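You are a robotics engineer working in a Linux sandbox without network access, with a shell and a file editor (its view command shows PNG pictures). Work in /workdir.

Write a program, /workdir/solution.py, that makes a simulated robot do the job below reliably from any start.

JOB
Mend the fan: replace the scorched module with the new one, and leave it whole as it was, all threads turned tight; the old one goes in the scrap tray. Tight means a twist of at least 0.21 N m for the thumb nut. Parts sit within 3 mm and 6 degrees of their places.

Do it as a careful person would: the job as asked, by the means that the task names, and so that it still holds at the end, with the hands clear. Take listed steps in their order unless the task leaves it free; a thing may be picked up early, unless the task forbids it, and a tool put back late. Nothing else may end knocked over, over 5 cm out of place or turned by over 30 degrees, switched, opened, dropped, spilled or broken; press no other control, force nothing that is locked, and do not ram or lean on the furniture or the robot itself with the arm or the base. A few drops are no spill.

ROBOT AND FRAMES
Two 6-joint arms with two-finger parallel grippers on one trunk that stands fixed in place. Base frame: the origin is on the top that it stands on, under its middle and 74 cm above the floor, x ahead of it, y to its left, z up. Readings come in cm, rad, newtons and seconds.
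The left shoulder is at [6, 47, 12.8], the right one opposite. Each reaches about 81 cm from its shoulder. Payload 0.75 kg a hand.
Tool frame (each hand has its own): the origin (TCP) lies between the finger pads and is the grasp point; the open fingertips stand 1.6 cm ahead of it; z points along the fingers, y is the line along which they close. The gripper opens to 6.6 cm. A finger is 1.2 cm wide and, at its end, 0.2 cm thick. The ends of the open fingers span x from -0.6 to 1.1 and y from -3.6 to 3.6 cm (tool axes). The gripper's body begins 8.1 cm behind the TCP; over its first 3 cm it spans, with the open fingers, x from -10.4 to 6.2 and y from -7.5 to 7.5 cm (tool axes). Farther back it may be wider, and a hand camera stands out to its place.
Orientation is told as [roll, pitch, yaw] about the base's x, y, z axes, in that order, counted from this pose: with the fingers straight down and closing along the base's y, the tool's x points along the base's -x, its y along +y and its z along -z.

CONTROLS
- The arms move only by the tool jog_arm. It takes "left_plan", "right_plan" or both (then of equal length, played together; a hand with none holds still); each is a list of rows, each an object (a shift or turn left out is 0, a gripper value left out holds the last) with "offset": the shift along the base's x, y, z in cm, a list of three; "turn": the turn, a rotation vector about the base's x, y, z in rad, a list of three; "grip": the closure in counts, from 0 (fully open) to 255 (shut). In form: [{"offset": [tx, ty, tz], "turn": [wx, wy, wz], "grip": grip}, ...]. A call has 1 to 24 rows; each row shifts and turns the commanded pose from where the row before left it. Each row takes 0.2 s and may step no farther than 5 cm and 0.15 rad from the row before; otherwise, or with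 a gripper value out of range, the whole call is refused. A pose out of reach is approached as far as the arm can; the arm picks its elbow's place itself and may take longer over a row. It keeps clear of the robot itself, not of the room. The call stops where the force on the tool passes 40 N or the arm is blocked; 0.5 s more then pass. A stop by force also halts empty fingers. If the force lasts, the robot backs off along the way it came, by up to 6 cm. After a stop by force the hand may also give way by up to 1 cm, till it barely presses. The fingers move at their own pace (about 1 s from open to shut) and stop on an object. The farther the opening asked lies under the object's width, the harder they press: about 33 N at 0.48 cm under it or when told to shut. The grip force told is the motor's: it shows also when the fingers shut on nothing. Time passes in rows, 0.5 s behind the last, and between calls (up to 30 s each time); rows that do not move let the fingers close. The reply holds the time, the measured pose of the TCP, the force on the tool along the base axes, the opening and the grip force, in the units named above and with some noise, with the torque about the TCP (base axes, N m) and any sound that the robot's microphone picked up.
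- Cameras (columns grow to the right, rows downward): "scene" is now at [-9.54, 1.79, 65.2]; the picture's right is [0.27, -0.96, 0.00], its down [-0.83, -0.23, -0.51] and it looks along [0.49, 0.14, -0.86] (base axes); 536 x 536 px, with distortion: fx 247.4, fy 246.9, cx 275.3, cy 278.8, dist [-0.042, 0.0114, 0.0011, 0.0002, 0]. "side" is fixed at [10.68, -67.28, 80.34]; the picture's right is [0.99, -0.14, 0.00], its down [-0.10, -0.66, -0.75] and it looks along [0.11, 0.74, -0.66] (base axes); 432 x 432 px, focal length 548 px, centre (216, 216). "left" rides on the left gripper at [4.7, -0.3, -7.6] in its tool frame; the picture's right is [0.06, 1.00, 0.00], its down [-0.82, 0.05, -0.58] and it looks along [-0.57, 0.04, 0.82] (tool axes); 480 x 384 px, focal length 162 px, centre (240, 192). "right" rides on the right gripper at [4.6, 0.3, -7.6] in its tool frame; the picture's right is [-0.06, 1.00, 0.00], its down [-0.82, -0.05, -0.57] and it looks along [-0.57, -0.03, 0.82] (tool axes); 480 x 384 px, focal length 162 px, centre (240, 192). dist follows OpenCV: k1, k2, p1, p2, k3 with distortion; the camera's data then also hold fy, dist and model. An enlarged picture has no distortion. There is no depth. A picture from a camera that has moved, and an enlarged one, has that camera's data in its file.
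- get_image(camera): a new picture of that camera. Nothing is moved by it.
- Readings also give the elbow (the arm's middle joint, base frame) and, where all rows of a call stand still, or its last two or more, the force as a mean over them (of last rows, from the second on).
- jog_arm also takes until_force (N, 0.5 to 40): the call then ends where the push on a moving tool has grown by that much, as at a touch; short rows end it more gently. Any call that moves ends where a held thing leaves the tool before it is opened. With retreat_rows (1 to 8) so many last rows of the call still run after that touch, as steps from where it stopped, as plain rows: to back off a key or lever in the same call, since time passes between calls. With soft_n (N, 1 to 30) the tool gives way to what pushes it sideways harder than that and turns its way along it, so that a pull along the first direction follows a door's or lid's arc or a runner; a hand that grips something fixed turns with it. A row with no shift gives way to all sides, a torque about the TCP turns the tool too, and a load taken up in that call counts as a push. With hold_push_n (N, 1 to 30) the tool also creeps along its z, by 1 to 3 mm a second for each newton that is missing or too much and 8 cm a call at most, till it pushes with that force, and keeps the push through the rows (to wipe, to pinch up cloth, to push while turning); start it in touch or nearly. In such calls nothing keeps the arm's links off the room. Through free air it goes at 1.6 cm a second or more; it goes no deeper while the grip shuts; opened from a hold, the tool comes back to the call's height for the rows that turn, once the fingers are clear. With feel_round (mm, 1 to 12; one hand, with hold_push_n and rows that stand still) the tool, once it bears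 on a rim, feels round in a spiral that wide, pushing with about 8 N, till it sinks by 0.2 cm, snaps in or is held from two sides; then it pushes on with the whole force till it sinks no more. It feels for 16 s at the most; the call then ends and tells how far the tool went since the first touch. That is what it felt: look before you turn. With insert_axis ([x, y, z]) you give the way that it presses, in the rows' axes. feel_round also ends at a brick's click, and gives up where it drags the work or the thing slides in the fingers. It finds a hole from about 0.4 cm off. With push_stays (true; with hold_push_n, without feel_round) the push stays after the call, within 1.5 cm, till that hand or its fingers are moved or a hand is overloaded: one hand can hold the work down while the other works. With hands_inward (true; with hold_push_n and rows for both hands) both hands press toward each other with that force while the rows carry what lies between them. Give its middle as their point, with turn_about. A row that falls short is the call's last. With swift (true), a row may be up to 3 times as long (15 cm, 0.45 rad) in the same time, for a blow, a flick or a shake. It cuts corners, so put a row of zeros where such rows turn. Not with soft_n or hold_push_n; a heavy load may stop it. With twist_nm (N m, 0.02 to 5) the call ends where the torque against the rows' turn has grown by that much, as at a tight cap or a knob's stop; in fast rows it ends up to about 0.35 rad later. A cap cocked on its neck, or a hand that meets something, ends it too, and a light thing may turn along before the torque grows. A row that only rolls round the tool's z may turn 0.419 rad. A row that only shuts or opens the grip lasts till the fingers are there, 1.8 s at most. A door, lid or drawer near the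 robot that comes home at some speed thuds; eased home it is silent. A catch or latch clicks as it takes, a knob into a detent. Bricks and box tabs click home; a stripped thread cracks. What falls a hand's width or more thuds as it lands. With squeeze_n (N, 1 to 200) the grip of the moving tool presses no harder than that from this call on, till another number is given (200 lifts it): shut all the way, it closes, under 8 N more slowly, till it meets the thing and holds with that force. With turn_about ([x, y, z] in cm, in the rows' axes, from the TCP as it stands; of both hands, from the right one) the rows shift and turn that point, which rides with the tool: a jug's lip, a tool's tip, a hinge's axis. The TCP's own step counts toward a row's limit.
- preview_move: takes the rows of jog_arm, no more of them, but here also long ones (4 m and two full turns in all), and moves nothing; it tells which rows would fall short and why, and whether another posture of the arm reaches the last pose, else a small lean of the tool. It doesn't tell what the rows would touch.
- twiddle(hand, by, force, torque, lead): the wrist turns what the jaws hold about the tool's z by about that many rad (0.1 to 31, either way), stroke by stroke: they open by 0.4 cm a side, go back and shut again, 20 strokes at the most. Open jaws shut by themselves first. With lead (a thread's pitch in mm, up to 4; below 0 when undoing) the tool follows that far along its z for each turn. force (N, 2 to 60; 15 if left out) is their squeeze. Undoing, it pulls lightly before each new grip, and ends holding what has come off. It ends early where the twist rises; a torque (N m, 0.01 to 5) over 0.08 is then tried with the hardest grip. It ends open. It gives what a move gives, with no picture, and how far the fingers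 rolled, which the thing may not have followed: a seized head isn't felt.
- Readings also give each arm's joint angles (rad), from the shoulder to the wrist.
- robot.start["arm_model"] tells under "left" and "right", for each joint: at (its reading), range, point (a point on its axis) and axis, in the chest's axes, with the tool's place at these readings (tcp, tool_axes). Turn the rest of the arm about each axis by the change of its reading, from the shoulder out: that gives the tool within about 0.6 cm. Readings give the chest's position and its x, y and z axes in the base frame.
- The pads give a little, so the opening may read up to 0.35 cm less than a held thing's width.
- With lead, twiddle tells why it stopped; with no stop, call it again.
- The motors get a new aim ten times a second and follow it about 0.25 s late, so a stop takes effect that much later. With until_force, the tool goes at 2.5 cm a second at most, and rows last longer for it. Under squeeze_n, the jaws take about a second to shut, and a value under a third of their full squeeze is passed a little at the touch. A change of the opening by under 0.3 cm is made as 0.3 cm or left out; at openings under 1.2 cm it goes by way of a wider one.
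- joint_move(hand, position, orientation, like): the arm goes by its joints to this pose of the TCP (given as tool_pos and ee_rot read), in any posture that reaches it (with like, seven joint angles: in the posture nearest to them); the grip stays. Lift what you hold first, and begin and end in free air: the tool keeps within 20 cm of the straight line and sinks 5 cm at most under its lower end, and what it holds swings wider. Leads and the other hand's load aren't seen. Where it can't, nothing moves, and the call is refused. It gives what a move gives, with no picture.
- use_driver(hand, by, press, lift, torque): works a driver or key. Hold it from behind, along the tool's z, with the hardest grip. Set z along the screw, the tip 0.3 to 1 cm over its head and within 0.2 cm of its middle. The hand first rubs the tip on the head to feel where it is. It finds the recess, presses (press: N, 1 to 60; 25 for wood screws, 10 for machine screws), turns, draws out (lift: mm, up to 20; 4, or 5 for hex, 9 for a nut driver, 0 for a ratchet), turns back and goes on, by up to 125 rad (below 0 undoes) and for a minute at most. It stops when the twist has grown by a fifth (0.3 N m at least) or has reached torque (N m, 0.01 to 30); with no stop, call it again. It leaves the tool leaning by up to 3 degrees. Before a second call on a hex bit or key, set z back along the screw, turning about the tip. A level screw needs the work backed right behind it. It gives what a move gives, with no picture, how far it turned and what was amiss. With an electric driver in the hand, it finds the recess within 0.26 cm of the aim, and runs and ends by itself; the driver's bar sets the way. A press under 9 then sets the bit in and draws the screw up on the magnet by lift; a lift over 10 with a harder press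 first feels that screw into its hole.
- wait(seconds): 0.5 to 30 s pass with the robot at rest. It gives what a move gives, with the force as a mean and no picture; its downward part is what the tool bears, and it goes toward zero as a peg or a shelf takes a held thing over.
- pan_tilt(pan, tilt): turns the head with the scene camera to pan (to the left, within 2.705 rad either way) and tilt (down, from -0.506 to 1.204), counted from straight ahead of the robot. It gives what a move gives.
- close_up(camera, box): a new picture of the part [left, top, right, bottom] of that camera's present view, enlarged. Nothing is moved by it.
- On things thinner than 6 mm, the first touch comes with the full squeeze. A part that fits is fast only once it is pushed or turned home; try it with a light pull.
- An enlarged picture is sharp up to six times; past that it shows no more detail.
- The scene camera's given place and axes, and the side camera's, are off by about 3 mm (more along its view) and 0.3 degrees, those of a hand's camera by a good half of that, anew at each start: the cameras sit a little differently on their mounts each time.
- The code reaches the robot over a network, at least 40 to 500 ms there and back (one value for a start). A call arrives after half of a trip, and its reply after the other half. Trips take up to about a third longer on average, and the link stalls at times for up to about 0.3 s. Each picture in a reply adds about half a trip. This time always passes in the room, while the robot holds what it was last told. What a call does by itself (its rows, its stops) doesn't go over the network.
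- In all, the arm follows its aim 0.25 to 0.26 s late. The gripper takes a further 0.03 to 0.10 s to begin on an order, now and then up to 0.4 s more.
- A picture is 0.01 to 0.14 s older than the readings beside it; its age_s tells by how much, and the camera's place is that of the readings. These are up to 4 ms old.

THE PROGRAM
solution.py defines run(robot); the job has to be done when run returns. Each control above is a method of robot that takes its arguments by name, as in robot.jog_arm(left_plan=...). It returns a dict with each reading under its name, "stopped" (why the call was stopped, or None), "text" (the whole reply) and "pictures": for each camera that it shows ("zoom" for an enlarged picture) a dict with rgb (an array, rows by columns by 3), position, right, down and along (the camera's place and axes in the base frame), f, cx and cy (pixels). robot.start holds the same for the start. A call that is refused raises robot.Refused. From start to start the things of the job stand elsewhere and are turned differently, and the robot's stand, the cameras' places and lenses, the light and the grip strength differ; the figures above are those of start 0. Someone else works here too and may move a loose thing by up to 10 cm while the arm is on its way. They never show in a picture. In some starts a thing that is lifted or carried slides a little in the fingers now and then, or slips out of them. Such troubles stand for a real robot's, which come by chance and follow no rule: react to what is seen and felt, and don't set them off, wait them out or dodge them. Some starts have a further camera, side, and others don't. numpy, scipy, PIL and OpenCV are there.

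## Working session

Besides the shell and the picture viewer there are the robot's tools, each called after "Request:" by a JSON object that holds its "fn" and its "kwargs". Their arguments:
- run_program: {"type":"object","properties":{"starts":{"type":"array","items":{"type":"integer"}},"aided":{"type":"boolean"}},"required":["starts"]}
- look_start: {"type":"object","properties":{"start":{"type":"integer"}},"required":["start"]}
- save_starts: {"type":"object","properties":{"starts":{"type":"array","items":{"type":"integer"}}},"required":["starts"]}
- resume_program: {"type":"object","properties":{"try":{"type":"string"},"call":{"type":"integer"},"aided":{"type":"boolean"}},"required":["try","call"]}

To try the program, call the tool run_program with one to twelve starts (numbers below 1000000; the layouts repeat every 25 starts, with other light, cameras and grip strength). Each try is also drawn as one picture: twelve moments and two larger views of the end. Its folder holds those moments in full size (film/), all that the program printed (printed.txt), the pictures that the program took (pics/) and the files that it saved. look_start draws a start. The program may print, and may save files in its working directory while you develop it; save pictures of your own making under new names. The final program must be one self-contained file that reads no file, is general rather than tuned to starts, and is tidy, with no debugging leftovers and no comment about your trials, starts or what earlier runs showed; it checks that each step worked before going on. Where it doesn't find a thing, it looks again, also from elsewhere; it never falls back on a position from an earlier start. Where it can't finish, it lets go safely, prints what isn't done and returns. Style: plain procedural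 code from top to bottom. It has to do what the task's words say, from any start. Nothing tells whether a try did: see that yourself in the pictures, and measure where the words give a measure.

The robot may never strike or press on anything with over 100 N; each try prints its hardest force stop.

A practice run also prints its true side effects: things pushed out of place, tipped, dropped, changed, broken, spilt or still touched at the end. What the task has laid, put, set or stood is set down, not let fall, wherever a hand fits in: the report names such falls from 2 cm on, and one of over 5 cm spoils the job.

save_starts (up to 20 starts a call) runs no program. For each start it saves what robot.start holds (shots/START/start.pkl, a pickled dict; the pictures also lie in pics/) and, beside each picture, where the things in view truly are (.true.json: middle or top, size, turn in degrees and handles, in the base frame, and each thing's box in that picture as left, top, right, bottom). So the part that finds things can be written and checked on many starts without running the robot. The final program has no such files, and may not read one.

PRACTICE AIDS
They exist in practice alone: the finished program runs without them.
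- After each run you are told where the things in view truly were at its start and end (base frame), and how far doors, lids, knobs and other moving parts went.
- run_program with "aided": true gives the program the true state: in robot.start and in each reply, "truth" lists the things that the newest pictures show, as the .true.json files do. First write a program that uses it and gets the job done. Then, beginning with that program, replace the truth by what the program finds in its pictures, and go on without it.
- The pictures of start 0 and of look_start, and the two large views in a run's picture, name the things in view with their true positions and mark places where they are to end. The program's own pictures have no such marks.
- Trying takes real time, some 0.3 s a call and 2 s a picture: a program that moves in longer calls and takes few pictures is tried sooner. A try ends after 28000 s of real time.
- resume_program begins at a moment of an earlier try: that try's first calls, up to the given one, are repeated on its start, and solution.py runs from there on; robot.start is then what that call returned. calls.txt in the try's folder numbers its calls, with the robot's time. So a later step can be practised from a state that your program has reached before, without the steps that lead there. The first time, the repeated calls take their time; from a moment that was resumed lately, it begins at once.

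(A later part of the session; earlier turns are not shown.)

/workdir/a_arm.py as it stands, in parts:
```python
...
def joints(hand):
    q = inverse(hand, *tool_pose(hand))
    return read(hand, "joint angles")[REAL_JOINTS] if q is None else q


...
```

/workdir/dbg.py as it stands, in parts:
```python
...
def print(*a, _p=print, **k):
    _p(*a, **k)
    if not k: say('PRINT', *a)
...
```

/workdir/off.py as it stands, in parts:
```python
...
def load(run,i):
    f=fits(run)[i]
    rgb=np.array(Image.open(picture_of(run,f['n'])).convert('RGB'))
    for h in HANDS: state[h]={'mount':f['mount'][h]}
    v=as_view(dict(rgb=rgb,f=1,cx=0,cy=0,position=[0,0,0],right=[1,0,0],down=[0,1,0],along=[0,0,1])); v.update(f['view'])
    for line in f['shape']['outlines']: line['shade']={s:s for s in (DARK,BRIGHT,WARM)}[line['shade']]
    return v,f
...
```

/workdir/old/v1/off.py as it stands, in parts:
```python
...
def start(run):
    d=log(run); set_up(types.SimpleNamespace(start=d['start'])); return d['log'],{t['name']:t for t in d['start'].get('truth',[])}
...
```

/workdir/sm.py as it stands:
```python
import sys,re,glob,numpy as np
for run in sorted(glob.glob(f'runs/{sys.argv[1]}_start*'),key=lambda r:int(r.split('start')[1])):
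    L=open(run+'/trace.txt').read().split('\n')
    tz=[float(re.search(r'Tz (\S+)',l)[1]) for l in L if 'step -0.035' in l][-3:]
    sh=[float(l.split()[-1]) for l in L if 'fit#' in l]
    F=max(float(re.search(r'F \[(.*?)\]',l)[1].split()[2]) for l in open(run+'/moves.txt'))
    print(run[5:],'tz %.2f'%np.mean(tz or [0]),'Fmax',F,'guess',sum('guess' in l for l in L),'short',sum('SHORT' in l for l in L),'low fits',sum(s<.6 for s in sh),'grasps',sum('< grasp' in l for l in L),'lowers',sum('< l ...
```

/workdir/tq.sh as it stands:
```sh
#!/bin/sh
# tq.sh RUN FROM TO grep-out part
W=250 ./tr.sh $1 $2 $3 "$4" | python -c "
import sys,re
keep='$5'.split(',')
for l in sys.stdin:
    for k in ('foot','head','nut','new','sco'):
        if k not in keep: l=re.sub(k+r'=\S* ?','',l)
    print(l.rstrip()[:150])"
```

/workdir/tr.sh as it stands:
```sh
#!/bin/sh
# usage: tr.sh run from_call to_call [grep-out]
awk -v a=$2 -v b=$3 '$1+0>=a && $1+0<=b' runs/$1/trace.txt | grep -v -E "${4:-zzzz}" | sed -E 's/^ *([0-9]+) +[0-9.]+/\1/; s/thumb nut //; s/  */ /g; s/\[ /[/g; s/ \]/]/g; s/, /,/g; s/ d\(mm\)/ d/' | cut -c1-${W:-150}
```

Request:
{"fn": "run_program", "kwargs": {"starts": [1041,1042,1043,1044,1045,1046,1047,1048,1049,1050,1051,1052], "aided": true}}

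```text
start 1041: the program ran to its end; ended at 1269 s after 777 calls; force stops 0; side effects: none; picture: runs/038_start1041/film.png
truly, at the start (base frame, cm): stove fan foot middle [11.0, 24.0, 6.1], turned -165.0 degrees; new module middle [0.0, 13.7, 1.7], turned -135.0 degrees; stove fan head middle [10.5, 25.7, 9.0], turned -165.0 degrees; thumb nut middle [11.0, 24.0, 12.0], turned -165.0 degrees; scrap top [33.7, 25.9, 0.4], turned -161.0 degrees; scrap tray middle [33.7, 25.9, 1.1], turned -161.0 degrees; left curio cabinet left door middle [50.7, -62.7, 26.0], turned to 0.0 degrees (shut 0.0, open 100.0); green swivel arm middle [49.1, 42.1, 1.2], turned -45.0 degrees; blue swivel arm middle [55.5, 48.4, 1.2], turned -45.0 degrees; tower knob middle [48.7, 61.0, 1.2], turned -135.0 degrees; stove fan leaflet middle [21.2, -6.9, 13.3], turned -137.0 degrees; dog biscuit middle [53.7, 65.1, 0.8], turned -135.0 degrees
truly, at the end (base frame, cm): stove fan foot middle [10.5, 24.9, 6.1], turned -169.0 degrees; new module middle [10.5, 24.8, 6.5], turned -170.0 degrees; stove fan head middle [10.2, 26.6, 9.0], turned -170.0 degrees; thumb nut middle [10.5, 24.9, 12.0], turned -20.0 degrees; scorched module middle [33.3, 25.4, 0.7], turned -71.0 degrees; scrap top [33.3, 25.7, 0.4], turned -161.0 degrees; left curio cabinet left door middle [50.7, -62.7, 26.0], turned to 0.0 degrees (shut 0.0, open 100.0); scrap tray middle [33.3, 25.7, 1.1], turned -161.0 degrees; green swivel arm middle [49.1, 42.1, 1.2], turned -45.0 degrees; tower knob middle [48.7, 61.0, 1.2], turned -135.0 degrees; blue swivel arm middle [55.5, 48.4, 1.2], turned -45.0 degrees; stove fan leaflet middle [21.2, -6.9, 13.3], turned -137.0 degrees; dog biscuit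 middle [53.7, 65.1, 0.8], turned -135.0 degrees
truly, parts that move: left curio cabinet left door turns from 0 (shut) to 100 (open) degrees: 0 at the start, 0 to 0 on the way, 0 at the end

start 1042: the program ran to its end; ended at 907 s after 761 calls; force stops 0; side effects: none; picture: runs/038_start1042/film.png
truly, at the start (base frame, cm): stove fan foot middle [23.1, 8.9, 6.1], turned -136.0 degrees; new module middle [6.0, 12.2, 1.7], turned -157.0 degrees; stove fan head middle [21.8, 10.2, 9.0], turned -136.0 degrees; thumb nut middle [23.1, 8.9, 12.0], turned -136.0 degrees; scorched module middle [23.1, 8.9, 6.5], turned -136.0 degrees; scrap top [25.3, 36.8, 0.4], turned -111.0 degrees; left curio cabinet left door middle [50.7, -62.7, 26.0], turned to 0.0 degrees (shut 0.0, open 100.0); scrap tray middle [25.3, 36.8, 1.1], turned -111.0 degrees; stove fan leaflet middle [29.9, -10.6, 13.3], turned -133.0 degrees; green swivel arm middle [49.1, 42.1, 1.2], turned -45.0 degrees; module rest middle [6.0, 12.2, 0.7], turned -157.0 degrees
truly, at the end (base frame, cm): stove fan foot middle [22.6, 9.3, 6.1], turned -140.0 degrees; new module middle [22.6, 9.3, 6.5], turned 130.0 degrees; stove fan head middle [21.5, 10.7, 9.0], turned -140.0 degrees; thumb nut middle [22.6, 9.3, 12.0], turned 11.0 degrees; scorched module middle [25.7, 36.9, 0.7], turned -21.0 degrees; scrap top [25.4, 36.7, 0.4], turned -111.0 degrees; left curio cabinet left door middle [50.7, -62.7, 26.0], turned to 0.0 degrees (shut 0.0, open 100.0); scrap tray middle [25.4, 36.7, 1.1], turned -111.0 degrees; green swivel arm middle [49.1, 42.1, 1.2], turned -45.0 degrees; stove fan leaflet middle [29.9, -10.6, 13.3], turned -133.0 degrees; tower knob middle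 [48.7, 61.0, 1.2], turned -135.0 degrees; blue swivel arm middle [55.5, 48.4, 1.2], turned -45.0 degrees; dog biscuit middle [53.7, 65.1, 0.8], turned -135.0 degrees
truly, parts that move: left curio cabinet left door turns from 0 (shut) to 100 (open) degrees: 0 at the start, 0 to 0 on the way, 0 at the end

start 1043: the program ran to its end; ended at 921 s after 779 calls; force stops 0; side effects: none; picture: runs/038_start1043/film.png
truly, at the start (base frame, cm): stove fan foot middle [25.1, 9.1, 6.1], turned -132.0 degrees; new module middle [9.9, 9.2, 1.7], turned -130.0 degrees; stove fan head middle [23.8, 10.3, 9.0], turned -132.0 degrees; thumb nut middle [25.1, 9.1, 12.0], turned -132.0 degrees; scrap top [18.4, 23.9, 0.4], turned 130.0 degrees; left curio cabinet left door middle [50.7, -62.7, 26.0], turned to 0.0 degrees (shut 0.0, open 100.0); green swivel arm middle [49.1, 42.1, 1.2], turned -45.0 degrees; blue swivel arm middle [55.5, 48.4, 1.2], turned -45.0 degrees; scrap tray middle [18.4, 23.9, 1.1], turned 130.0 degrees; tower knob middle [48.7, 61.0, 1.2], turned -135.0 degrees; stove fan leaflet middle [38.2, -6.1, 13.3], turned -134.0 degrees; dog biscuit middle [53.7, 65.1, 0.8], turned -135.0 degrees
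truly, at the end (base frame, cm): stove fan foot middle [25.2, 9.2, 6.1], turned -137.0 degrees; new module middle [25.2, 9.2, 6.5], turned 133.0 degrees; stove fan head middle [24.0, 10.5, 9.0], turned -137.0 degrees; thumb nut middle [25.2, 9.2, 12.0], turned 31.0 degrees; scorched module middle [18.4, 24.5, 0.7], turned -140.0 degrees; scrap top [18.1, 24.4, 0.4], turned 130.0 degrees; left curio cabinet left door middle [50.7, -62.7, 26.0], turned to 0.0 degrees (shut 0.0, open 100.0); green swivel arm middle [49.1, 42.1, 1.2], turned -45.0 degrees; scrap tray middle [18.1, 24.4, 1.1], turned 130.0 degrees; tower knob middle [48.7, 61.0, 1.2], turned -135.0 degrees; blue swivel arm middle [55.5, 48.4, 1.2], turned -45.0 degrees; stove fan leaflet middle [38.2, -6.1, 13.3], turned -134.0 degrees; dog biscuit middle [53.7, 65.1, 0.8], turned -135.0 degrees
truly, parts that move: left curio cabinet left door turns from 0 (shut) to 100 (open) degrees: 0 at the start, 0 to 0 on the way, 0 at the end

start 1044: the program ran to its end; ended at 1422 s after 981 calls; force stops 0; side effects: none; picture: runs/038_start1044/film.png
truly, at the start (base frame, cm): stove fan foot middle [22.5, 3.8, 6.1], turned -157.0 degrees; new module middle [9.8, 7.3, 1.7], turned -132.0 degrees; stove fan head middle [21.8, 5.4, 9.0], turned -157.0 degrees; thumb nut middle [22.5, 3.8, 12.0], turned -157.0 degrees; scrap top [13.0, 30.3, 0.4], turned -157.0 degrees; left curio cabinet left door middle [50.7, -62.7, 26.0], turned to 0.0 degrees (shut 0.0, open 100.0); scrap tray middle [13.0, 30.3, 1.1], turned -157.0 degrees; green swivel arm middle [49.1, 42.1, 1.2], turned -45.0 degrees
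truly, at the end (base frame, cm): stove fan foot middle [22.0, 4.7, 6.1], turned -156.0 degrees; new module middle [22.0, 4.6, 6.5], turned 114.0 degrees; stove fan head middle [21.3, 6.3, 9.0], turned -156.0 degrees; thumb nut middle [22.0, 4.7, 12.0], turned -19.0 degrees; scorched module middle [13.3, 29.9, 0.7], turned -66.0 degrees; scrap top [13.0, 30.3, 0.4], turned -157.0 degrees; left curio cabinet left door middle [50.7, -62.7, 26.0], turned to 0.0 degrees (shut 0.0, open 100.0); green swivel arm middle [49.1, 42.1, 1.2], turned -45.0 degrees; scrap tray middle [13.0, 30.3, 1.1], turned -157.0 degrees; tower knob middle [48.7, 61.0, 1.2], turned -135.0 degrees; blue swivel arm middle [55.5, 48.4, 1.2], turned -45.0 degrees; dog biscuit middle [53.7, 65.1, 0.8], turned -135.0 degrees
truly, parts that move: left curio cabinet left door turns from 0 (shut) to 100 (open) degrees: 0 at the start, 0 to 0 on the way, 0 at the end
Trouble: stopped in row 9 (left hand): the held thing left the tool; the commanded pose is now the measured one
Trouble: the fan head does not lie where it was put

start 1045: the program ran to its end; ended at 954 s after 742 calls; force stops 0; side effects: none; picture: runs/038_start1045/film.png
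truly, at the start (base frame, cm): stove fan foot middle [23.3, 12.7, 6.1], turned -107.0 degrees; new module middle [4.8, 7.8, 1.7], turned -138.0 degrees; stove fan head middle [21.7, 13.2, 9.0], turned -107.0 degrees; thumb nut middle [23.3, 12.7, 12.0], turned -107.0 degrees; scorched module middle [23.3, 12.7, 6.5], turned -107.0 degrees; scrap top [20.7, 32.3, 0.4], turned -158.0 degrees; left curio cabinet left door middle [50.7, -62.7, 26.0], turned to 0.0 degrees (shut 0.0, open 100.0); scrap tray middle [20.7, 32.3, 1.1], turned -158.0 degrees; green swivel arm middle [49.1, 42.1, 1.2], turned -45.0 degrees; blue swivel arm middle [55.5, 48.4, 1.2], turned -45.0 degrees; tower knob middle [48.7, 61.0, 1.2], turned -135.0 degrees; stove fan leaflet middle [27.9, -8.9, 13.3], turned -135.0 degrees; dog biscuit middle [53.7, 65.1, 0.8], turned -135.0 degrees
truly, at the end (base frame, cm): stove fan foot middle [22.8, 13.6, 6.1], turned -109.0 degrees; new module middle [22.8, 13.6, 6.5], turned 71.0 degrees; stove fan head middle [21.2, 14.2, 9.0], turned -109.0 degrees; thumb nut middle [22.8, 13.6, 12.0], turned -10.0 degrees; scorched module middle [20.4, 32.0, 0.7], turned -69.0 degrees; scrap top [20.2, 32.1, 0.4], turned -159.0 degrees; left curio cabinet left door middle [50.7, -62.7, 26.0], turned to 0.0 degrees (shut 0.0, open 100.0); scrap tray middle [20.2, 32.1, 1.1], turned -159.0 degrees; green swivel arm middle [49.1, 42.1, 1.2], turned -45.0 degrees; tower knob middle [48.7, 61.0, 1.2], turned -135.0 degrees; blue swivel arm middle [55.5, 48.4, 1.2], turned -45.0 degrees; stove fan leaflet middle [27.9, -8.9, 13.3], turned -135.0 degrees; dog biscuit middle [53.7, 65.1, 0.8], turned -135.0 degrees
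truly, parts that move: left curio cabinet left door turns from 0 (shut) to 100 (open) degrees: 0 at the start, 0 to 0 on the way, 0 at the end

start 1046: the program ran to its end; ended at 1001 s after 851 calls; force stops 0; side effects: none; picture: runs/038_start1046/film.png
truly, at the start (base frame, cm): stove fan foot middle [24.6, 9.7, 6.1], turned -132.0 degrees; new module middle [8.1, 9.4, 1.7], turned -148.0 degrees; stove fan head middle [23.3, 10.9, 9.0], turned -132.0 degrees; thumb nut middle [24.6, 9.7, 12.0], turned -132.0 degrees; scrap top [18.2, 29.5, 0.4], turned 44.0 degrees; left curio cabinet left door middle [50.7, -62.7, 26.0], turned to 0.0 degrees (shut 0.0, open 100.0); scrap tray middle [18.2, 29.5, 1.1], turned 44.0 degrees; stove fan leaflet middle [37.9, -6.8, 13.3], turned -135.0 degrees
truly, at the end (base frame, cm): stove fan foot middle [23.6, 10.6, 6.1], turned -136.0 degrees; new module middle [23.7, 10.6, 6.5], turned -136.0 degrees; stove fan head middle [22.4, 11.8, 9.0], turned -135.0 degrees; thumb nut middle [23.6, 10.6, 12.0], turned 34.0 degrees; scorched module middle [18.2, 29.2, 0.7], turned -46.0 degrees; scrap top [17.9, 29.2, 0.4], turned 44.0 degrees; left curio cabinet left door middle [50.7, -62.7, 26.0], turned to 0.0 degrees (shut 0.0, open 100.0); scrap tray middle [17.9, 29.2, 1.1], turned 44.0 degrees; green swivel arm middle [49.1, 42.1, 1.2], turned -45.0 degrees; tower knob middle [48.7, 61.0, 1.2], turned -135.0 degrees; blue swivel arm middle [55.5, 48.4, 1.2], turned -45.0 degrees; stove fan leaflet middle [37.9, -6.8, 13.3], turned -135.0 degrees; dog biscuit middle [53.7, 65.1, 0.8], turned -135.0 degrees
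truly, parts that move: left curio cabinet left door turns from 0 (shut) to 100 (open) degrees: 0 at the start, 0 to 0 on the way, 0 at the end
Trouble: stopped in row 6 (left hand): the held thing left the tool; the commanded pose is now the measured one
Trouble: the left hand does not get to [ 3.6  8.9 15.1]
Trouble: the left hand does not get to [ 3.6  8.9 15.1]
Trouble: stopped in row 5 (left hand): the held thing left the tool; the commanded pose is now the measured one

start 1047: the program ran to its end; ended at 1120 s after 769 calls; force stops 0; side effects: none; picture: runs/038_start1047/film.png
truly, at the start (base frame, cm): stove fan foot middle [13.5, 16.0, 6.1], turned -137.0 degrees; new module middle [14.9, 0.4, 1.7], turned -109.0 degrees; stove fan head middle [12.3, 17.3, 9.0], turned -137.0 degrees; thumb nut middle [13.5, 16.0, 12.0], turned -137.0 degrees; scrap top [24.4, 39.4, 0.4], turned -122.0 degrees; scrap tray middle [24.4, 39.4, 1.1], turned -122.0 degrees; green swivel arm middle [49.1, 42.1, 1.2], turned -45.0 degrees; left curio cabinet left door middle [50.7, -62.7, 26.0], turned to 0.0 degrees (shut 0.0, open 100.0); blue swivel arm middle [55.5, 48.4, 1.2], turned -45.0 degrees; tower knob middle [48.7, 61.0, 1.2], turned -135.0 degrees; stove fan leaflet middle [28.7, -14.8, 13.3], turned -135.0 degrees; dog biscuit middle [53.7, 65.1, 0.8], turned -135.0 degrees
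truly, at the end (base frame, cm): stove fan foot middle [12.4, 16.7, 6.1], turned -147.0 degrees; new module middle [12.4, 16.7, 6.5], turned -147.0 degrees; stove fan head middle [11.4, 18.2, 9.0], turned -147.0 degrees; thumb nut middle [12.4, 16.7, 12.0], turned 20.0 degrees; scorched module middle [24.2, 39.1, 0.7], turned -33.0 degrees; scrap top [24.4, 39.4, 0.4], turned -122.0 degrees; left curio cabinet left door middle [50.7, -62.7, 26.0], turned to 0.0 degrees (shut 0.0, open 100.0); scrap tray middle [24.4, 39.4, 1.1], turned -122.0 degrees; green swivel arm middle [49.1, 42.1, 1.2], turned -45.0 degrees; stove fan leaflet middle [28.7, -14.8, 13.3], turned -135.0 degrees; tower knob middle [48.7, 61.0, 1.2], turned -135.0 degrees; blue swivel arm middle [55.5, 48.4, 1.2], turned -45.0 degrees; dog biscuit middle [53.7, 65.1, 0.8], turned -135.0 degrees
truly, parts that move: left curio cabinet left door turns from 0 (shut) to 100 (open) degrees: 0 at the start, 0 to 0 on the way, 0 at the end

start 1048: the program ran to its end; ended at 1080 s after 782 calls; force stops 0; side effects: none; picture: runs/038_start1048/film.png
truly, at the start (base frame, cm): stove fan foot middle [15.6, 20.1, 6.1], turned -154.0 degrees; new module middle [11.1, 8.3, 1.7], turned -111.0 degrees; stove fan head middle [14.8, 21.7, 9.0], turned -154.0 degrees; thumb nut middle [15.6, 20.1, 12.0], turned -154.0 degrees; scrap top [30.0, 36.8, 0.4], turned -144.0 degrees; left curio cabinet left door middle [50.7, -62.7, 26.0], turned to 0.0 degrees (shut 0.0, open 100.0); scrap tray middle [30.0, 36.8, 1.1], turned -144.0 degrees; green swivel arm middle [49.1, 42.1, 1.2], turned -45.0 degrees; stove fan leaflet middle [24.6, -5.5, 13.3], turned -143.0 degrees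; module rest middle [11.1, 8.3, 0.7], turned -111.0 degrees
truly, at the end (base frame, cm): stove fan foot middle [14.8, 20.7, 6.1], turned -163.0 degrees; new module middle [14.8, 20.7, 6.5], turned 106.0 degrees; stove fan head middle [14.3, 22.3, 9.0], turned -164.0 degrees; thumb nut middle [14.8, 20.7, 12.0], turned -10.0 degrees; scorched module middle [29.9, 36.1, 0.7], turned -55.0 degrees; scrap top [30.0, 36.7, 0.4], turned -144.0 degrees; left curio cabinet left door middle [50.7, -62.7, 26.0], turned to 0.0 degrees (shut 0.0, open 100.0); scrap tray middle [30.0, 36.7, 1.1], turned -144.0 degrees; green swivel arm middle [49.1, 42.1, 1.2], turned -45.0 degrees; tower knob middle [48.7, 61.0, 1.2], turned -135.0 degrees; blue swivel arm middle [55.5, 48.4, 1.2], turned -45.0 degrees; stove fan leaflet middle [24.6, -5.5, 13.3], turned -143.0 degrees; dog biscuit middle [53.7, 65.1, 0.8], turned -135.0 degrees
truly, parts that move: left curio cabinet left door turns from 0 (shut) to 100 (open) degrees: 0 at the start, 0 to 0 on the way, 0 at the end

start 1049: the program ran to its end; ended at 1103 s after 819 calls; force stops 0; side effects: none; picture: runs/038_start1049/film.png
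truly, at the start (base frame, cm): stove fan foot middle [22.2, 2.1, 6.1], turned -163.0 degrees; new module middle [10.0, 7.0, 1.7], turned -138.0 degrees; stove fan head middle [21.7, 3.8, 9.0], turned -163.0 degrees; thumb nut middle [22.2, 2.1, 12.0], turned -163.0 degrees; scorched module middle [22.2, 2.1, 6.5], turned -163.0 degrees; scrap top [27.7, 25.9, 0.4], turned -151.0 degrees; scrap tray middle [27.7, 25.9, 1.1], turned -151.0 degrees; left curio cabinet left door middle [50.7, -62.7, 26.0], turned to 0.0 degrees (shut 0.0, open 100.0); green swivel arm middle [49.1, 42.1, 1.2], turned -45.0 degrees; model car middle [55.5, -52.7, 9.0], turned 120.0 degrees; stove fan leaflet middle [38.3, -7.2, 13.3], turned -135.0 degrees; module rest middle [10.0, 7.0, 0.7], turned -138.0 degrees; left cabinet third shelf left car rear wheel middle [58.4, -57.6, 7.4], turned to 0.0 degrees (shut 0.0, open 360.0); blue swivel arm middle [55.5, 48.4, 1.2], turned -45.0 degrees
truly, at the end (base frame, cm): stove fan foot middle [22.1, 2.3, 6.1], turned -164.0 degrees; new module middle [22.1, 2.3, 6.5], turned -74.0 degrees; stove fan head middle [21.6, 4.0, 9.0], turned -164.0 degrees; thumb nut middle [22.1, 2.3, 12.0], turned -27.0 degrees; scorched module middle [28.1, 26.0, 0.7], turned 119.0 degrees; scrap top [27.6, 25.9, 0.4], turned -151.0 degrees; left curio cabinet left door middle [50.7, -62.7, 26.0], turned to 0.0 degrees (shut 0.0, open 100.0); scrap tray middle [27.6, 25.9, 1.1], turned -151.0 degrees; green swivel arm middle [49.1, 42.1, 1.2], turned -45.0 degrees; model car middle [55.5, -52.7, 9.0], turned 120.0 degrees; tower knob middle [48.7, 61.0, 1.2], turned -135.0 degrees; blue swivel arm middle [55.5, 48.4, 1.2], turned -45.0 degrees; left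 cabinet third shelf left car rear wheel middle [58.4, -57.6, 7.4], turned to 0.0 degrees (shut 0.0, open 360.0); stove fan leaflet middle [38.3, -7.2, 13.3], turned -135.0 degrees; dog biscuit middle [53.7, 65.1, 0.8], turned -135.0 degrees
truly, parts that move: left curio cabinet left door turns from 0 (shut) to 100 (open) degrees: 0 at the start, 0 to 0 on the way, 0 at the end; left cabinet third shelf left car rear wheel turns from 0 (shut) to 360 (open) degrees: 0 at the start, 0 to 0 on the way, 0 at the end

start 1050: the program ran to its end; ended at 977 s after 792 calls; force stops 0; side effects: none; picture: runs/038_start1050/film.png
truly, at the start (base frame, cm): stove fan foot middle [30.6, 17.6, 6.1], turned -104.0 degrees; new module middle [13.4, 6.2, 1.7], turned -118.0 degrees; stove fan head middle [28.9, 18.0, 9.0], turned -104.0 degrees; thumb nut middle [30.6, 17.6, 12.0], turned -104.0 degrees; scorched module middle [30.6, 17.6, 6.5], turned -104.0 degrees; scrap top [13.3, 28.8, 0.4], turned -146.0 degrees; green swivel arm middle [49.1, 42.1, 1.2], turned -45.0 degrees; blue swivel arm middle [55.5, 48.4, 1.2], turned -45.0 degrees; left curio cabinet left door middle [50.7, -62.7, 26.0], turned to 0.0 degrees (shut 0.0, open 100.0); tower knob middle [48.7, 61.0, 1.2], turned -135.0 degrees; scrap tray middle [13.3, 28.8, 1.1], turned -146.0 degrees; dog biscuit middle [53.7, 65.1, 0.8], turned -135.0 degrees; stove fan leaflet middle [36.7, -8.6, 13.3], turned -134.0 degrees
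truly, at the end (base frame, cm): stove fan foot middle [29.9, 19.1, 6.1], turned -111.0 degrees; new module middle [29.9, 19.1, 6.5], turned -111.0 degrees; stove fan head middle [28.3, 19.7, 9.0], turned -110.0 degrees; thumb nut middle [29.9, 19.1, 12.0], turned 60.0 degrees; scorched module middle [13.7, 28.8, 0.7], turned -56.0 degrees; scrap top [13.3, 28.8, 0.4], turned -146.0 degrees; left curio cabinet left door middle [50.7, -62.7, 26.0], turned to 0.0 degrees (shut 0.0, open 100.0); green swivel arm middle [49.1, 42.1, 1.2], turned -45.0 degrees; scrap tray middle [13.3, 28.8, 1.1], turned -146.0 degrees; tower knob middle [48.7, 61.0, 1.2], turned -135.0 degrees; blue swivel arm middle [55.5, 48.4, 1.2], turned -45.0 degrees; stove fan leaflet middle [36.7, -8.6, 13.3], turned -134.0 degrees; dog biscuit middle [53.7, 65.1, 0.8], turned -135.0 degrees
truly, parts that move: left curio cabinet left door turns from 0 (shut) to 100 (open) degrees: 0 at the start, 0 to 0 on the way, 0 at the end

start 1051: the program ran to its end; ended at 1142 s after 774 calls; force stops 0; side effects: none; picture: runs/038_start1051/film.png
truly, at the start (base frame, cm): stove fan foot middle [16.2, 19.7, 6.1], turned -87.0 degrees; new module middle [7.0, 5.5, 1.7], turned -121.0 degrees; stove fan head middle [14.5, 19.6, 9.0], turned -87.0 degrees; thumb nut middle [16.2, 19.7, 12.0], turned -87.0 degrees; scrap top [26.2, 32.9, 0.4], turned -125.0 degrees; left curio cabinet left door middle [50.7, -62.7, 26.0], turned to 0.0 degrees (shut 0.0, open 100.0); scrap tray middle [26.2, 32.9, 1.1], turned -125.0 degrees; green swivel arm middle [49.1, 42.1, 1.2], turned -45.0 degrees
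truly, at the end (base frame, cm): stove fan foot middle [15.9, 20.8, 6.1], turned -89.0 degrees; new module middle [15.9, 20.8, 6.5], turned 91.0 degrees; stove fan head middle [14.1, 20.7, 9.0], turned -89.0 degrees; thumb nut middle [15.9, 20.8, 12.0], turned 38.0 degrees; scorched module middle [26.4, 33.1, 0.7], turned -35.0 degrees; scrap top [26.3, 33.0, 0.4], turned -126.0 degrees; left curio cabinet left door middle [50.7, -62.7, 26.0], turned to 0.0 degrees (shut 0.0, open 100.0); scrap tray middle [26.3, 33.0, 1.1], turned -126.0 degrees; green swivel arm middle [49.1, 42.1, 1.2], turned -45.0 degrees; tower knob middle [48.7, 61.0, 1.2], turned -135.0 degrees; blue swivel arm middle [55.5, 48.4, 1.2], turned -45.0 degrees; dog biscuit middle [53.7, 65.1, 0.8], turned -135.0 degrees
truly, parts that move: left curio cabinet left door turns from 0 (shut) to 100 (open) degrees: 0 at the start, 0 to 0 on the way, 0 at the end

start 1052: the program ran to its end; ended at 952 s after 749 calls; force stops 0; side effects: none; picture: runs/038_start1052/film.png
truly, at the start (base frame, cm): stove fan foot middle [22.1, 18.0, 6.1], turned 157.0 degrees; new module middle [10.0, 7.8, 1.7], turned -150.0 degrees; stove fan head middle [22.8, 19.6, 9.0], turned 157.0 degrees; thumb nut middle [22.1, 18.0, 12.0], turned 157.0 degrees; scrap top [28.2, 35.2, 0.4], turned -108.0 degrees; left curio cabinet left door middle [50.7, -62.7, 26.0], turned to 0.0 degrees (shut 0.0, open 100.0); scrap tray middle [28.2, 35.2, 1.1], turned -108.0 degrees; green swivel arm middle [49.1, 42.1, 1.2], turned -45.0 degrees
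truly, at the end (base frame, cm): stove fan foot middle [21.0, 18.6, 6.1], turned 146.0 degrees; new module middle [21.0, 18.7, 6.5], turned -124.0 degrees; stove fan head middle [21.9, 20.1, 9.0], turned 146.0 degrees; thumb nut middle [21.0, 18.6, 12.0], turned -43.0 degrees; scorched module middle [28.1, 35.0, 0.7], turned 162.0 degrees; scrap top [28.1, 35.0, 0.4], turned -107.0 degrees; left curio cabinet left door middle [50.7, -62.7, 26.0], turned to 0.0 degrees (shut 0.0, open 100.0); scrap tray middle [28.1, 35.0, 1.1], turned -107.0 degrees; green swivel arm middle [49.1, 42.1, 1.2], turned -45.0 degrees; tower knob middle [48.7, 61.0, 1.2], turned -135.0 degrees; blue swivel arm middle [55.5, 48.4, 1.2], turned -45.0 degrees; dog biscuit middle [53.7, 65.1, 0.8], turned -135.0 degrees
truly, parts that move: left curio cabinet left door turns from 0 (shut) to 100 (open) degrees: 0 at the start, 0 to 0 on the way, 0 at the end
```

```bash
cd /workdir; python sm.py 038; grep END runs/038_*/trace.txt | grep 'T[0-9]*\( \|$\)' | grep -E '[0-9]T[0-9]'
```

```text
038_start1041 tz 0.40 Fmax 17.3 guess 3 short 0 low fits 1 grasps 22 lowers 17 []
038_start1042 tz 0.38 Fmax 24.3 guess 3 short 0 low fits 0 grasps 22 lowers 17 []
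038_start1043 tz 0.41 Fmax 18.4 guess 3 short 0 low fits 0 grasps 22 lowers 17 []
038_start1044 tz 0.38 Fmax 29.4 guess 6 short 0 low fits 1 grasps 27 lowers 25 ['271', '472']
038_start1045 tz 0.39 Fmax 18.7 guess 3 short 0 low fits 0 grasps 22 lowers 20 []
038_start1046 tz 0.40 Fmax 21.2 guess 7 short 15 low fits 0 grasps 24 lowers 18 ['377', '400', '418', '522']
038_start1047 tz 0.40 Fmax 20.2 guess 3 short 0 low fits 0 grasps 22 lowers 17 []
038_start1048 tz 0.38 Fmax 19.1 guess 3 short 0 low fits 0 grasps 22 lowers 18 []
038_start1049 tz 0.38 Fmax 20.5 guess 3 short 0 low fits 0 grasps 22 lowers 18 []
038_start1050 tz 0.40 Fmax 19.7 guess 3 short 0 low fits 0 grasps 24 lowers 17 []
038_start1051 tz 0.41 Fmax 19.2 guess 3 short 0 low fits 0 grasps 24 lowers 17 []
038_start1052 tz 0.37 Fmax 18.8 guess 3 short 0 low fits 0 grasps 22 lowers 17 []
```

```bash
cd /workdir && ./tq.sh 038_start1044 260 560 'lift|step|bear|turn_nut|search' head | grep -vE "fit#.* sh (0\.[89]|1)" | cut -c1-125 | head -52; ./tq.sh 038_start1046 370 560 'lift|step|bear|turn_nut|search|fit#|lower' new | cut -c1-150 | awk '!/SHORT/ || !s++' | head -34
```

```text
269 < take head=[21.6,5.7,15.2]/-152.0
269 > set_down
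271 STOP jog_arm stopped in row 9 (left hand): the held thing left the tool; the commanded pose is now the measured one
271 PRINT Trouble: stopped in row 9 (left hand): the held thing left the tool; the commanded pose is now the measured one
271 > recover
273 > locate fan head
278 guess fan head [34.71 25.18 0. 2.76] head=[36.0,26.5,2.2]/-18.0T179
282 < shows_top False
283 < locate head=[36.0,26.5,2.2]/-18.0T179
283 < recover head=[36.0,26.5,2.2]/-18.0T179
283 > take scorched module
305 < lower left 0.09 side [-0.55 -0.68] tcp [22.36 4.04 7.85] F [0.5 -1.9 4.8] Tz 0.04
306 < grasp scorched module w 4.32 tcp [22.42 4.05 7.75] F [-0.8 -1.1 2.6] Tz 0.02
322 < take head=[36.0,26.5,2.2]/-18.0T179
330 > set_down
337 < lower left 0.02 side [0.12 -0.04] tcp [13.02 30.24 3.18] F [0.3 -0.2 4.8] Tz 0.04
343 < lower left 1.67 side [2.42 -4.34] tcp [13.25 29.81 2.33] F [-0.7 2.1 -3.5] Tz -0.09
348 < lies_at True
348 < set_down head=[36.0,26.5,2.2]/-18.0T179
348 > take new module
375 < lower left -0.06 side [-0.46 0.2] tcp [9.54 7.08 3.03] F [-0.5 10.5 -0.3] Tz -0.06
376 < grasp new module w 4.32 tcp [9.49 7.04 3.01] F [-0.1 8.9 -1.1] Tz 0.04
381 < take head=[36.0,26.5,2.2]/-18.0T179
381 > put_on_stud
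385 fit#33 1 at [-0.02 0.02 -1.25] d [-0.22 0.17 -0.57] dyaw -0.0 tilt [-0. -0.03] sc 0.72 sh 0.54
404 < lower left -0.15 side [-1.41 -1.22] tcp [22.34 4.09 12.89] F [1. -3.6 3.4] Tz -0.02
413 < lower left 0.05 side [0.59 0.38] tcp [22.54 4.25 9.49] F [0.2 -1.1 4.4] Tz -0.05
421 < lower left 1.14 side [0.19 -0.42] tcp [22.5 4.17 8.18] F [-0.3 1.9 1.9] Tz -0.03
426 < lies_at True
426 < put_on_stud head=[36.0,26.5,2.2]/-18.0T179
433 < free_spot [-4.79 19.59 0. -1.95]
433 > take fan head
449 < grasp fan head w 4.39 tcp [35.51 24.9 5.16] F [1.6 0.3 -0.5] Tz -0.06
453 < take head=[36.0,26.6,3.8]/-19.0T179
453 > set_down
464 < lower left 0.03 side [0.32 -0.53] tcp [-4.76 19.46 5.76] F [-0.1 -0.3 3.] Tz -0.02
467 < lower left 2.15 side [-1.18 0.07] tcp [-4.91 19.52 5.38] F [-0.5 -1.2 4.9] Tz -0.04
472 < lies_at False
472 PRINT Trouble: the fan head does not lie where it was put
472 > recover
487 > locate fan head
492 guess fan head [-5.33 19.89 0. 3.12] head=[-4.7,21.4,2.2]/2.0T179
496 < shows_top False
497 < locate head=[-4.7,21.4,2.2]/2.0T179
497 < recover head=[-4.7,21.4,2.2]/2.0T179
502 < free_spot [44.21 30.09 0. -0.42]
502 > take fan head
517 < grasp fan head w 4.39 tcp [-4.99 19.46 5.5] F [-1.3 -4.7 -0.7] Tz 0.01
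521 < take head=[-4.7,21.3,3.6]/2.0T179
521 > set_down
531 < lower left -0.11 side [-1.36 -0.07] tcp [44.21 30.09 5.94] F [1.6 -0.6 2.3] Tz -0.03
534 < lower left 1.96 side [0.34 -1.17] tcp [44.38 29.98 5.51] F [-0.1 -0.7 4.] Tz 0.06
371 < grasp new module w 4.32 tcp [8.38 9.37 2.46] F [-0.2 -4.9 8.3] Tz 0.01
376 < take new=[8.4,9.3,4.1]/-148.0
376 > put_on_stud
377 STOP jog_arm stopped in row 6 (left hand): the held thing left the tool; the commanded pose is now the measured one
377 PRINT Trouble: stopped in row 6 (left hand): the held thing left the tool; the commanded pose is now the measured one
377 > recover
383 > locate new module
388 guess new module [2.35 8.95 0. 0.31] new=[3.3,9.0,0.3]/-74.0
391 < shows_top True
391 < locate new=[3.3,9.0,0.3]/-74.0
391 < recover new=[3.3,9.0,0.3]/-74.0
391 > take new module
393 SHORT ["left hand out of reach,approached as far as the arm can: row 5 (row 5: the arm would meet the robot's body; short by 0.1 cm and 0.07 rad)"
400 PRINT Trouble: the left hand does not get to [3.6 8.9 15.1]
400 > recover
402 > locate new module
407 guess new module [2.45 8.86 0. 0.31] new=[3.3,9.0,0.3]/-74.0
410 < shows_top True
410 < locate new=[3.3,9.0,0.3]/-74.0
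410 < recover new=[3.3,9.0,0.3]/-74.0
410 > take new module
418 PRINT Trouble: the left hand does not get to [3.6 8.9 15.1]
418 > recover
420 > locate new module
425 guess new module [2.43 8.91 0. 0.31] new=[3.3,9.0,0.3]/-74.0
428 < shows_top True
428 < locate new=[3.3,9.0,0.3]/-74.0
428 < recover new=[3.3,9.0,0.3]/-74.0
428 > take new module
451 < grasp new module w 4.32 tcp [3.47 8.96 1.45] F [0.3 1.1 -0.2] Tz 0.04
455 < take new=[3.3,8.9,2.5]/-74.0
455 > put_on_stud
503 < lies_at True
503 < put_on_stud new=[24.4,9.9,6.5]/-128.0
```

```bash
cd /workdir && ./tq.sh 038_start1044 433 545 'lift|step|bear|turn_nut|search|recover|locate|guess' head | cut -c1-110 | head -34; grep -h -B1 "< lies_at" runs/03[78]_*/trace.txt | grep fit | awk '{for(i=1;i<=NF;i++) if($i=="d(mm)") s=i; t=""; for(i=s+1;i<s+6;i++) t=t" "$i; gsub(/\[|\]/," ",t); split(t,a," "); print a[3]}' | sort -n | awk '{v[NR]=$1} END {print NR, v[1],v[2],v[3],v[int(NR/2)],v[NR-2],v[NR-1],v[NR]}'
```

```text
433 < free_spot [-4.79 19.59 0. -1.95]
433 > take fan head
440 fit#39 2 at [35.46 24.84 -0.08] d [0.03 -0.27 -0.83] dyaw 0.2 tilt [-0. -0.] sc 1.00 sh 1.00
442 fit#40 2 at [35.56 24.83 0.28] d [1. -0.08 3.6] dyaw -0.3 tilt [-0.06 -0.12] sc 0.96 sh 0.94
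446 fit#41 2 at [35.53 24.95 0.38] d [-0.24 1.22 0.99] dyaw 0.1 tilt [-0.11 -0.06] sc 0.92 sh 0.84
449 < grasp fan head w 4.39 tcp [35.51 24.9 5.16] F [1.6 0.3 -0.5] Tz -0.06
453 < take head=[36.0,26.6,3.8]/-19.0T179
453 > set_down
459 fit#42 2 at [-0.08 0.01 -4.73] d [-0.77 0.05 -0.05] dyaw 0.4 tilt [0. -0.17] sc 0.94 sh 1.00
464 < lower left 0.03 side [0.32 -0.53] tcp [-4.76 19.46 5.76] F [-0.1 -0.3 3.] Tz -0.02
467 < lower left 2.15 side [-1.18 0.07] tcp [-4.91 19.52 5.38] F [-0.5 -1.2 4.9] Tz -0.04
472 fit#43 2 at [-4.9 19.84 1.15] d [-1.16 2.51 4.85] dyaw -0.8 tilt [-0. -0.01] sc 0.54 sh 0.91
472 < lies_at False
472 PRINT Trouble: the fan head does not lie where it was put
495 fit#44 2 at [-4.76 18.77 -1.26] d [5.76 -11.28 -12.62] dyaw 2.0 tilt [-0.02 -0.01] sc 0.99 sh 0.93
496 < shows_top False
497 fit#45 2 at [-4.75 19.28 0.21] d [5.8 -6.11 2.1] dyaw 2.1 tilt [0.02 -0.] sc 0.99 sh 0.96
502 < free_spot [44.21 30.09 0. -0.42]
502 > take fan head
510 fit#46 2 at [-4.79 19.32 0.24] d [-0.32 0.36 0.31] dyaw -0.0 tilt [0. 0.] sc 1.00 sh 1.00
512 fit#47 2 at [-4.79 19.49 0.57] d [-0.08 1.66 3.31] dyaw -0.4 tilt [0.01 -0.19] sc 0.94 sh 0.92
515 fit#48 2 at [-4.92 19.54 0.61] d [-1.28 0.55 0.39] dyaw 0.3 tilt [-0.1 -0.06] sc 0.95 sh 0.84
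517 < grasp fan head w 4.39 tcp [-4.99 19.46 5.5] F [-1.3 -4.7 -0.7] Tz 0.01
521 < take head=[-4.7,21.3,3.6]/2.0T179
521 > set_down
526 fit#49 2 at [-0.13 -0.01 -5.05] d [-1.34 -0.09 -2.71] dyaw -0.0 tilt [-0. -0.01] sc 0.86 sh 1.00
531 < lower left -0.11 side [-1.36 -0.07] tcp [44.21 30.09 5.94] F [1.6 -0.6 2.3] Tz -0.03
534 < lower left 1.96 side [0.34 -1.17] tcp [44.38 29.98 5.51] F [-0.1 -0.7 4.] Tz 0.06
539 fit#50 2 at [44.3 30.14 0.51] d [0.85 0.46 0.65] dyaw -0.4 tilt [-0. 0.] sc 0.88 sh 0.94
539 < lies_at True
539 < set_down head=[42.8,30.0,2.2]/91.0T179
156 -2.25 -2.04 -1.83 -0.39 3.07 3.4 4.85
```

```bash
cd /workdir && python -c "
from PIL import Image
a=Image.open('runs/038_start1052/film.png'); print(a.size)
w,h=a.size
a.crop((0,int(h*0.5),w,h)).save('v/m.png')"; grep -h SOUND runs/0[23]*/trace.txt | cut -c1-160 | sort | uniq | head -4
```

```text
(1280, 1000)
```

View /workdir/v/m.png

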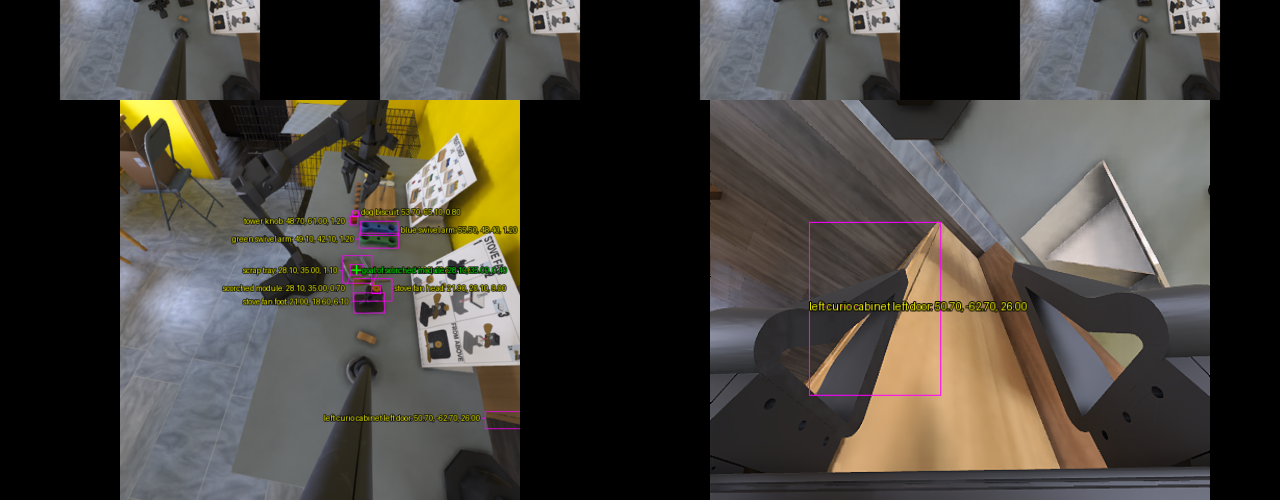

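```bash
cd /workdir && python - <<'E'
import pickle,glob,numpy as np,json
np.set_printoptions(precision=1,suppress=True,linewidth=200)
P={h:[] for h in('left','right')}
for f in glob.glob('shots/*/start.pkl'):
    s=pickle.load(open(f,'rb'))
    for h in P: P[h].append(np.r_[s[h+'_tool_pos'],np.degrees(s[h+'_ee_rot'])])
for h in P: a=np.array(P[h]); print(h,len(a),a.min(0),a.max(0),a.mean(0))
seen=set()
for f in glob.glob('shots/*/pics/*.true.json'):
    for t in json.load(open(f))['things']:
        if 'cabinet' in t['name'] and 'door' in t['name'] or 'stand' in t['name'] or 'box' in t['name']:
            seen.add((t['name'],tuple(t.get('centre',[])),tuple(t.get('pivot',[]))))
print(seen)
E
python - <<'E'
import pickle,glob,numpy as np
n=0
for r in sorted(glob.glob('/workdir/runs/0[23]*/joints.pkl')):
    J=pickle.load(open(r,'rb')); k=[j for j in J if j['hand']=='right']
    if k: print(r.split('/')[3],len(k),np.max([np.abs(j['F']).max() for j in k]),end='; ')
E
```

```text
left 25 [24.4 11.9 25.6 -0.1  0.4 -0.3] [37.4 48.3 35.5  0.8  0.9  0.1] [31.5 37.7 30.5  0.3  0.7 -0. ]
right 25 [ 29.3 -41.2  25.4  -0.8   0.6  -0.4] [34.6 -6.6 32.5  0.   0.7  0.4] [ 29.6 -38.7  31.9  -0.2   0.6   0. ]
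{('left curio cabinet left door', (43.6, -69.8, 26.0), (29.7, -57.3, -74.0)), ('left curio cabinet left door', (50.7, -62.7, 26.0), (36.8, -50.2, -74.0))}
020_start0 8 2.1; 020_start16 1 0.3; 020_start28 2 0.6; 020_start36 1 0.9; 020_start4 2111 22.4; 020_start44 3 1.7; 020_start49 1 1.1; 020_start7 6 2.1; 026_start0 1 1.0; 026_start1 1 1.7; 026_start20 1 1.0; 026_start28 1 0.8; 026_start4 188 29.2; 026_start7 2 1.7; 027_start1002 3 0.9; 027_start1005 1 0.6; 027_start1006 1 1.1; 027_start1008 7 1.0; 027_start1009 1 0.5; 027_start1010 5 0.9; 027_start1012 1 1.2; 027_start1014 1 1.1; 027_start1015 1 1.4; 027_start4 964 21.6; 028_start1006 1 0.7; 028_start1012 1 0.4; 028_start1014 1 1.1; 028_start1015 3 2.2; 030_start1024 3 20.4; 031_start1006 46 10.0; 032_start1006 47 10.4; 033_start1020 6 0.9; 034_start1006 1 0.6; 035_start1006 1 1.0; 036_start1020 1 1.1; 037_start1031 1 0.9; 037_start1032 1 2.0; 037_start1033 1 0.6; 037_start1034 1 1.6; 037_start1035 3 0.8; 037_start1036 1 1.5; 037_start1037 1 1.4; 037_start1038 1 1.0; 037_start1039 1 0.8; 037_start1040 1 0.8; 038_start1041 1 0.7; 038_start1042 1 1.3; 038_start1043 1 2.6; 038_start1044 3 1.8; 038_start1045 1 0.6; 038_start1046 5 1.6; 038_start1047 1 0.9; 038_start1048 1 1.6; 038_start1049 1 1.8; 038_start1050 1 1.5; 038_start1051 1 0.5; 038_start1052 1 1.2; 
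```

```bash
cd /workdir && python - <<'E'
import pickle,glob,numpy as np
np.set_printoptions(precision=1,suppress=True,linewidth=200)
for r in ('030_start1024','038_start1049','038_start1044','038_start1046','037_start1035'):
    for l in open(f'runs/{r}/moves.txt'):
        if ' p [' in l and float(l.split(' p [')[1].split()[1])<-5: print(r[4:],l[:110].rstrip())
for f in sorted(glob.glob('shots/*/start.pkl')):
    s=pickle.load(open(f,'rb'))
    if s['right_tool_pos'][1]>-39 : print(f,s['right_tool_pos'],s['left_tool_pos'])
E
```

```text
start1024 4 7.8 jog_arm 6 d [-2.08 -3.96 10.24] p [26.58 -7.56 36.61] q6 1.084 F [-1.1 -3.1 -7.1] Tz 0.01 w 6.59
start1024 5 13.2 jog_arm 24 d [  1.48 -15.86   0.02] p [ 28.25 -23.39  37.52] q6 0.815 F [7.  7.1 9.2] Tz -0.07 w 6.59
start1024 6 18.6 jog_arm 24 d [  1.49 -15.69   0.06] p [ 29.62 -39.26  37.68] q6 0.321 F [5.  2.8 5.6] Tz -0.01 w 6.59
start1024 7 20.4 jog_arm 6 d [ 0.37 -3.92  0.01] p [ 29.92 -43.07  37.74] q6 0.148 F [3.5 3.3 3.7] Tz 0.01 w 6.59
start1049 815 1093.2 jog_arm 1 d [0 0 0] p [ 29.32 -41.14  32.42] q6 0.246 F [-1.8 -0.5 -1.1] Tz -0.02 w 6.6
start1044 273 403.6 jog_arm 1 d [0 0 0] p [ 29.34 -41.14  32.5 ] q6 0.246 F [-0.7  0.1 -1.8] Tz 0.0 w 6.6
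start1044 487 673.8 jog_arm 1 d [0 0 0] p [ 29.34 -41.14  32.5 ] q6 0.246 F [-1.  -0.3 -1.4] Tz -0.01 w 6.6
start1044 977 1411.5 jog_arm 1 d [0 0 0] p [ 29.34 -41.14  32.49] q6 0.246 F [0.1 0.6 0. ] Tz -0.01 w 6.6
start1046 383 438.1 jog_arm 1 d [0 0 0] p [ 29.31 -41.06  32.49] q6 0.246 F [-1.5 -0.5 -1.1] Tz 0.01 w 6.59
start1046 402 465.4 jog_arm 1 d [0 0 0] p [ 29.31 -41.06  32.49] q6 0.246 F [-1.3 -1.  -1. ] Tz 0.01 w 6.59
start1046 420 492.8 jog_arm 1 d [0 0 0] p [ 29.31 -41.06  32.49] q6 0.246 F [-1.2 -0.3 -1.6] Tz -0.02 w 6.59
start1046 532 612.8 jog_arm 1 d [0 0 0] p [ 29.31 -41.06  32.49] q6 0.246 F [-1.4 -0.7 -1.3] Tz 0.0 w 6.59
start1046 849 993.1 jog_arm 1 d [0 0 0] p [ 29.31 -41.06  32.49] q6 0.246 F [-0.7 -1.1  0.2] Tz -0.01 w 6.59
start1035 595 860.4 jog_arm 1 d [0 0 0] p [ 29.33 -41.08  32.44] q6 0.246 F [-0.1 -0.2 -0.2] Tz 0.02 w 6.61
start1035 802 1228.1 jog_arm 1 d [0 0 0] p [ 29.33 -41.08  32.44] q6 0.246 F [-0.6 -0.5  0.1] Tz 0.01 w 6.61
start1035 1042 1624.0 jog_arm 1 d [0 0 0] p [ 29.33 -41.08  32.44] q6 0.246 F [ 0.8 -0.8 -0.1] Tz 0.01 w 6.61
shots/24/start.pkl [34.59, -6.63, 25.42] [32.76, 25.89, 25.59]
shots/4/start.pkl [31.75, -15.34, 25.57] [26.33, 11.93, 29.59]
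```

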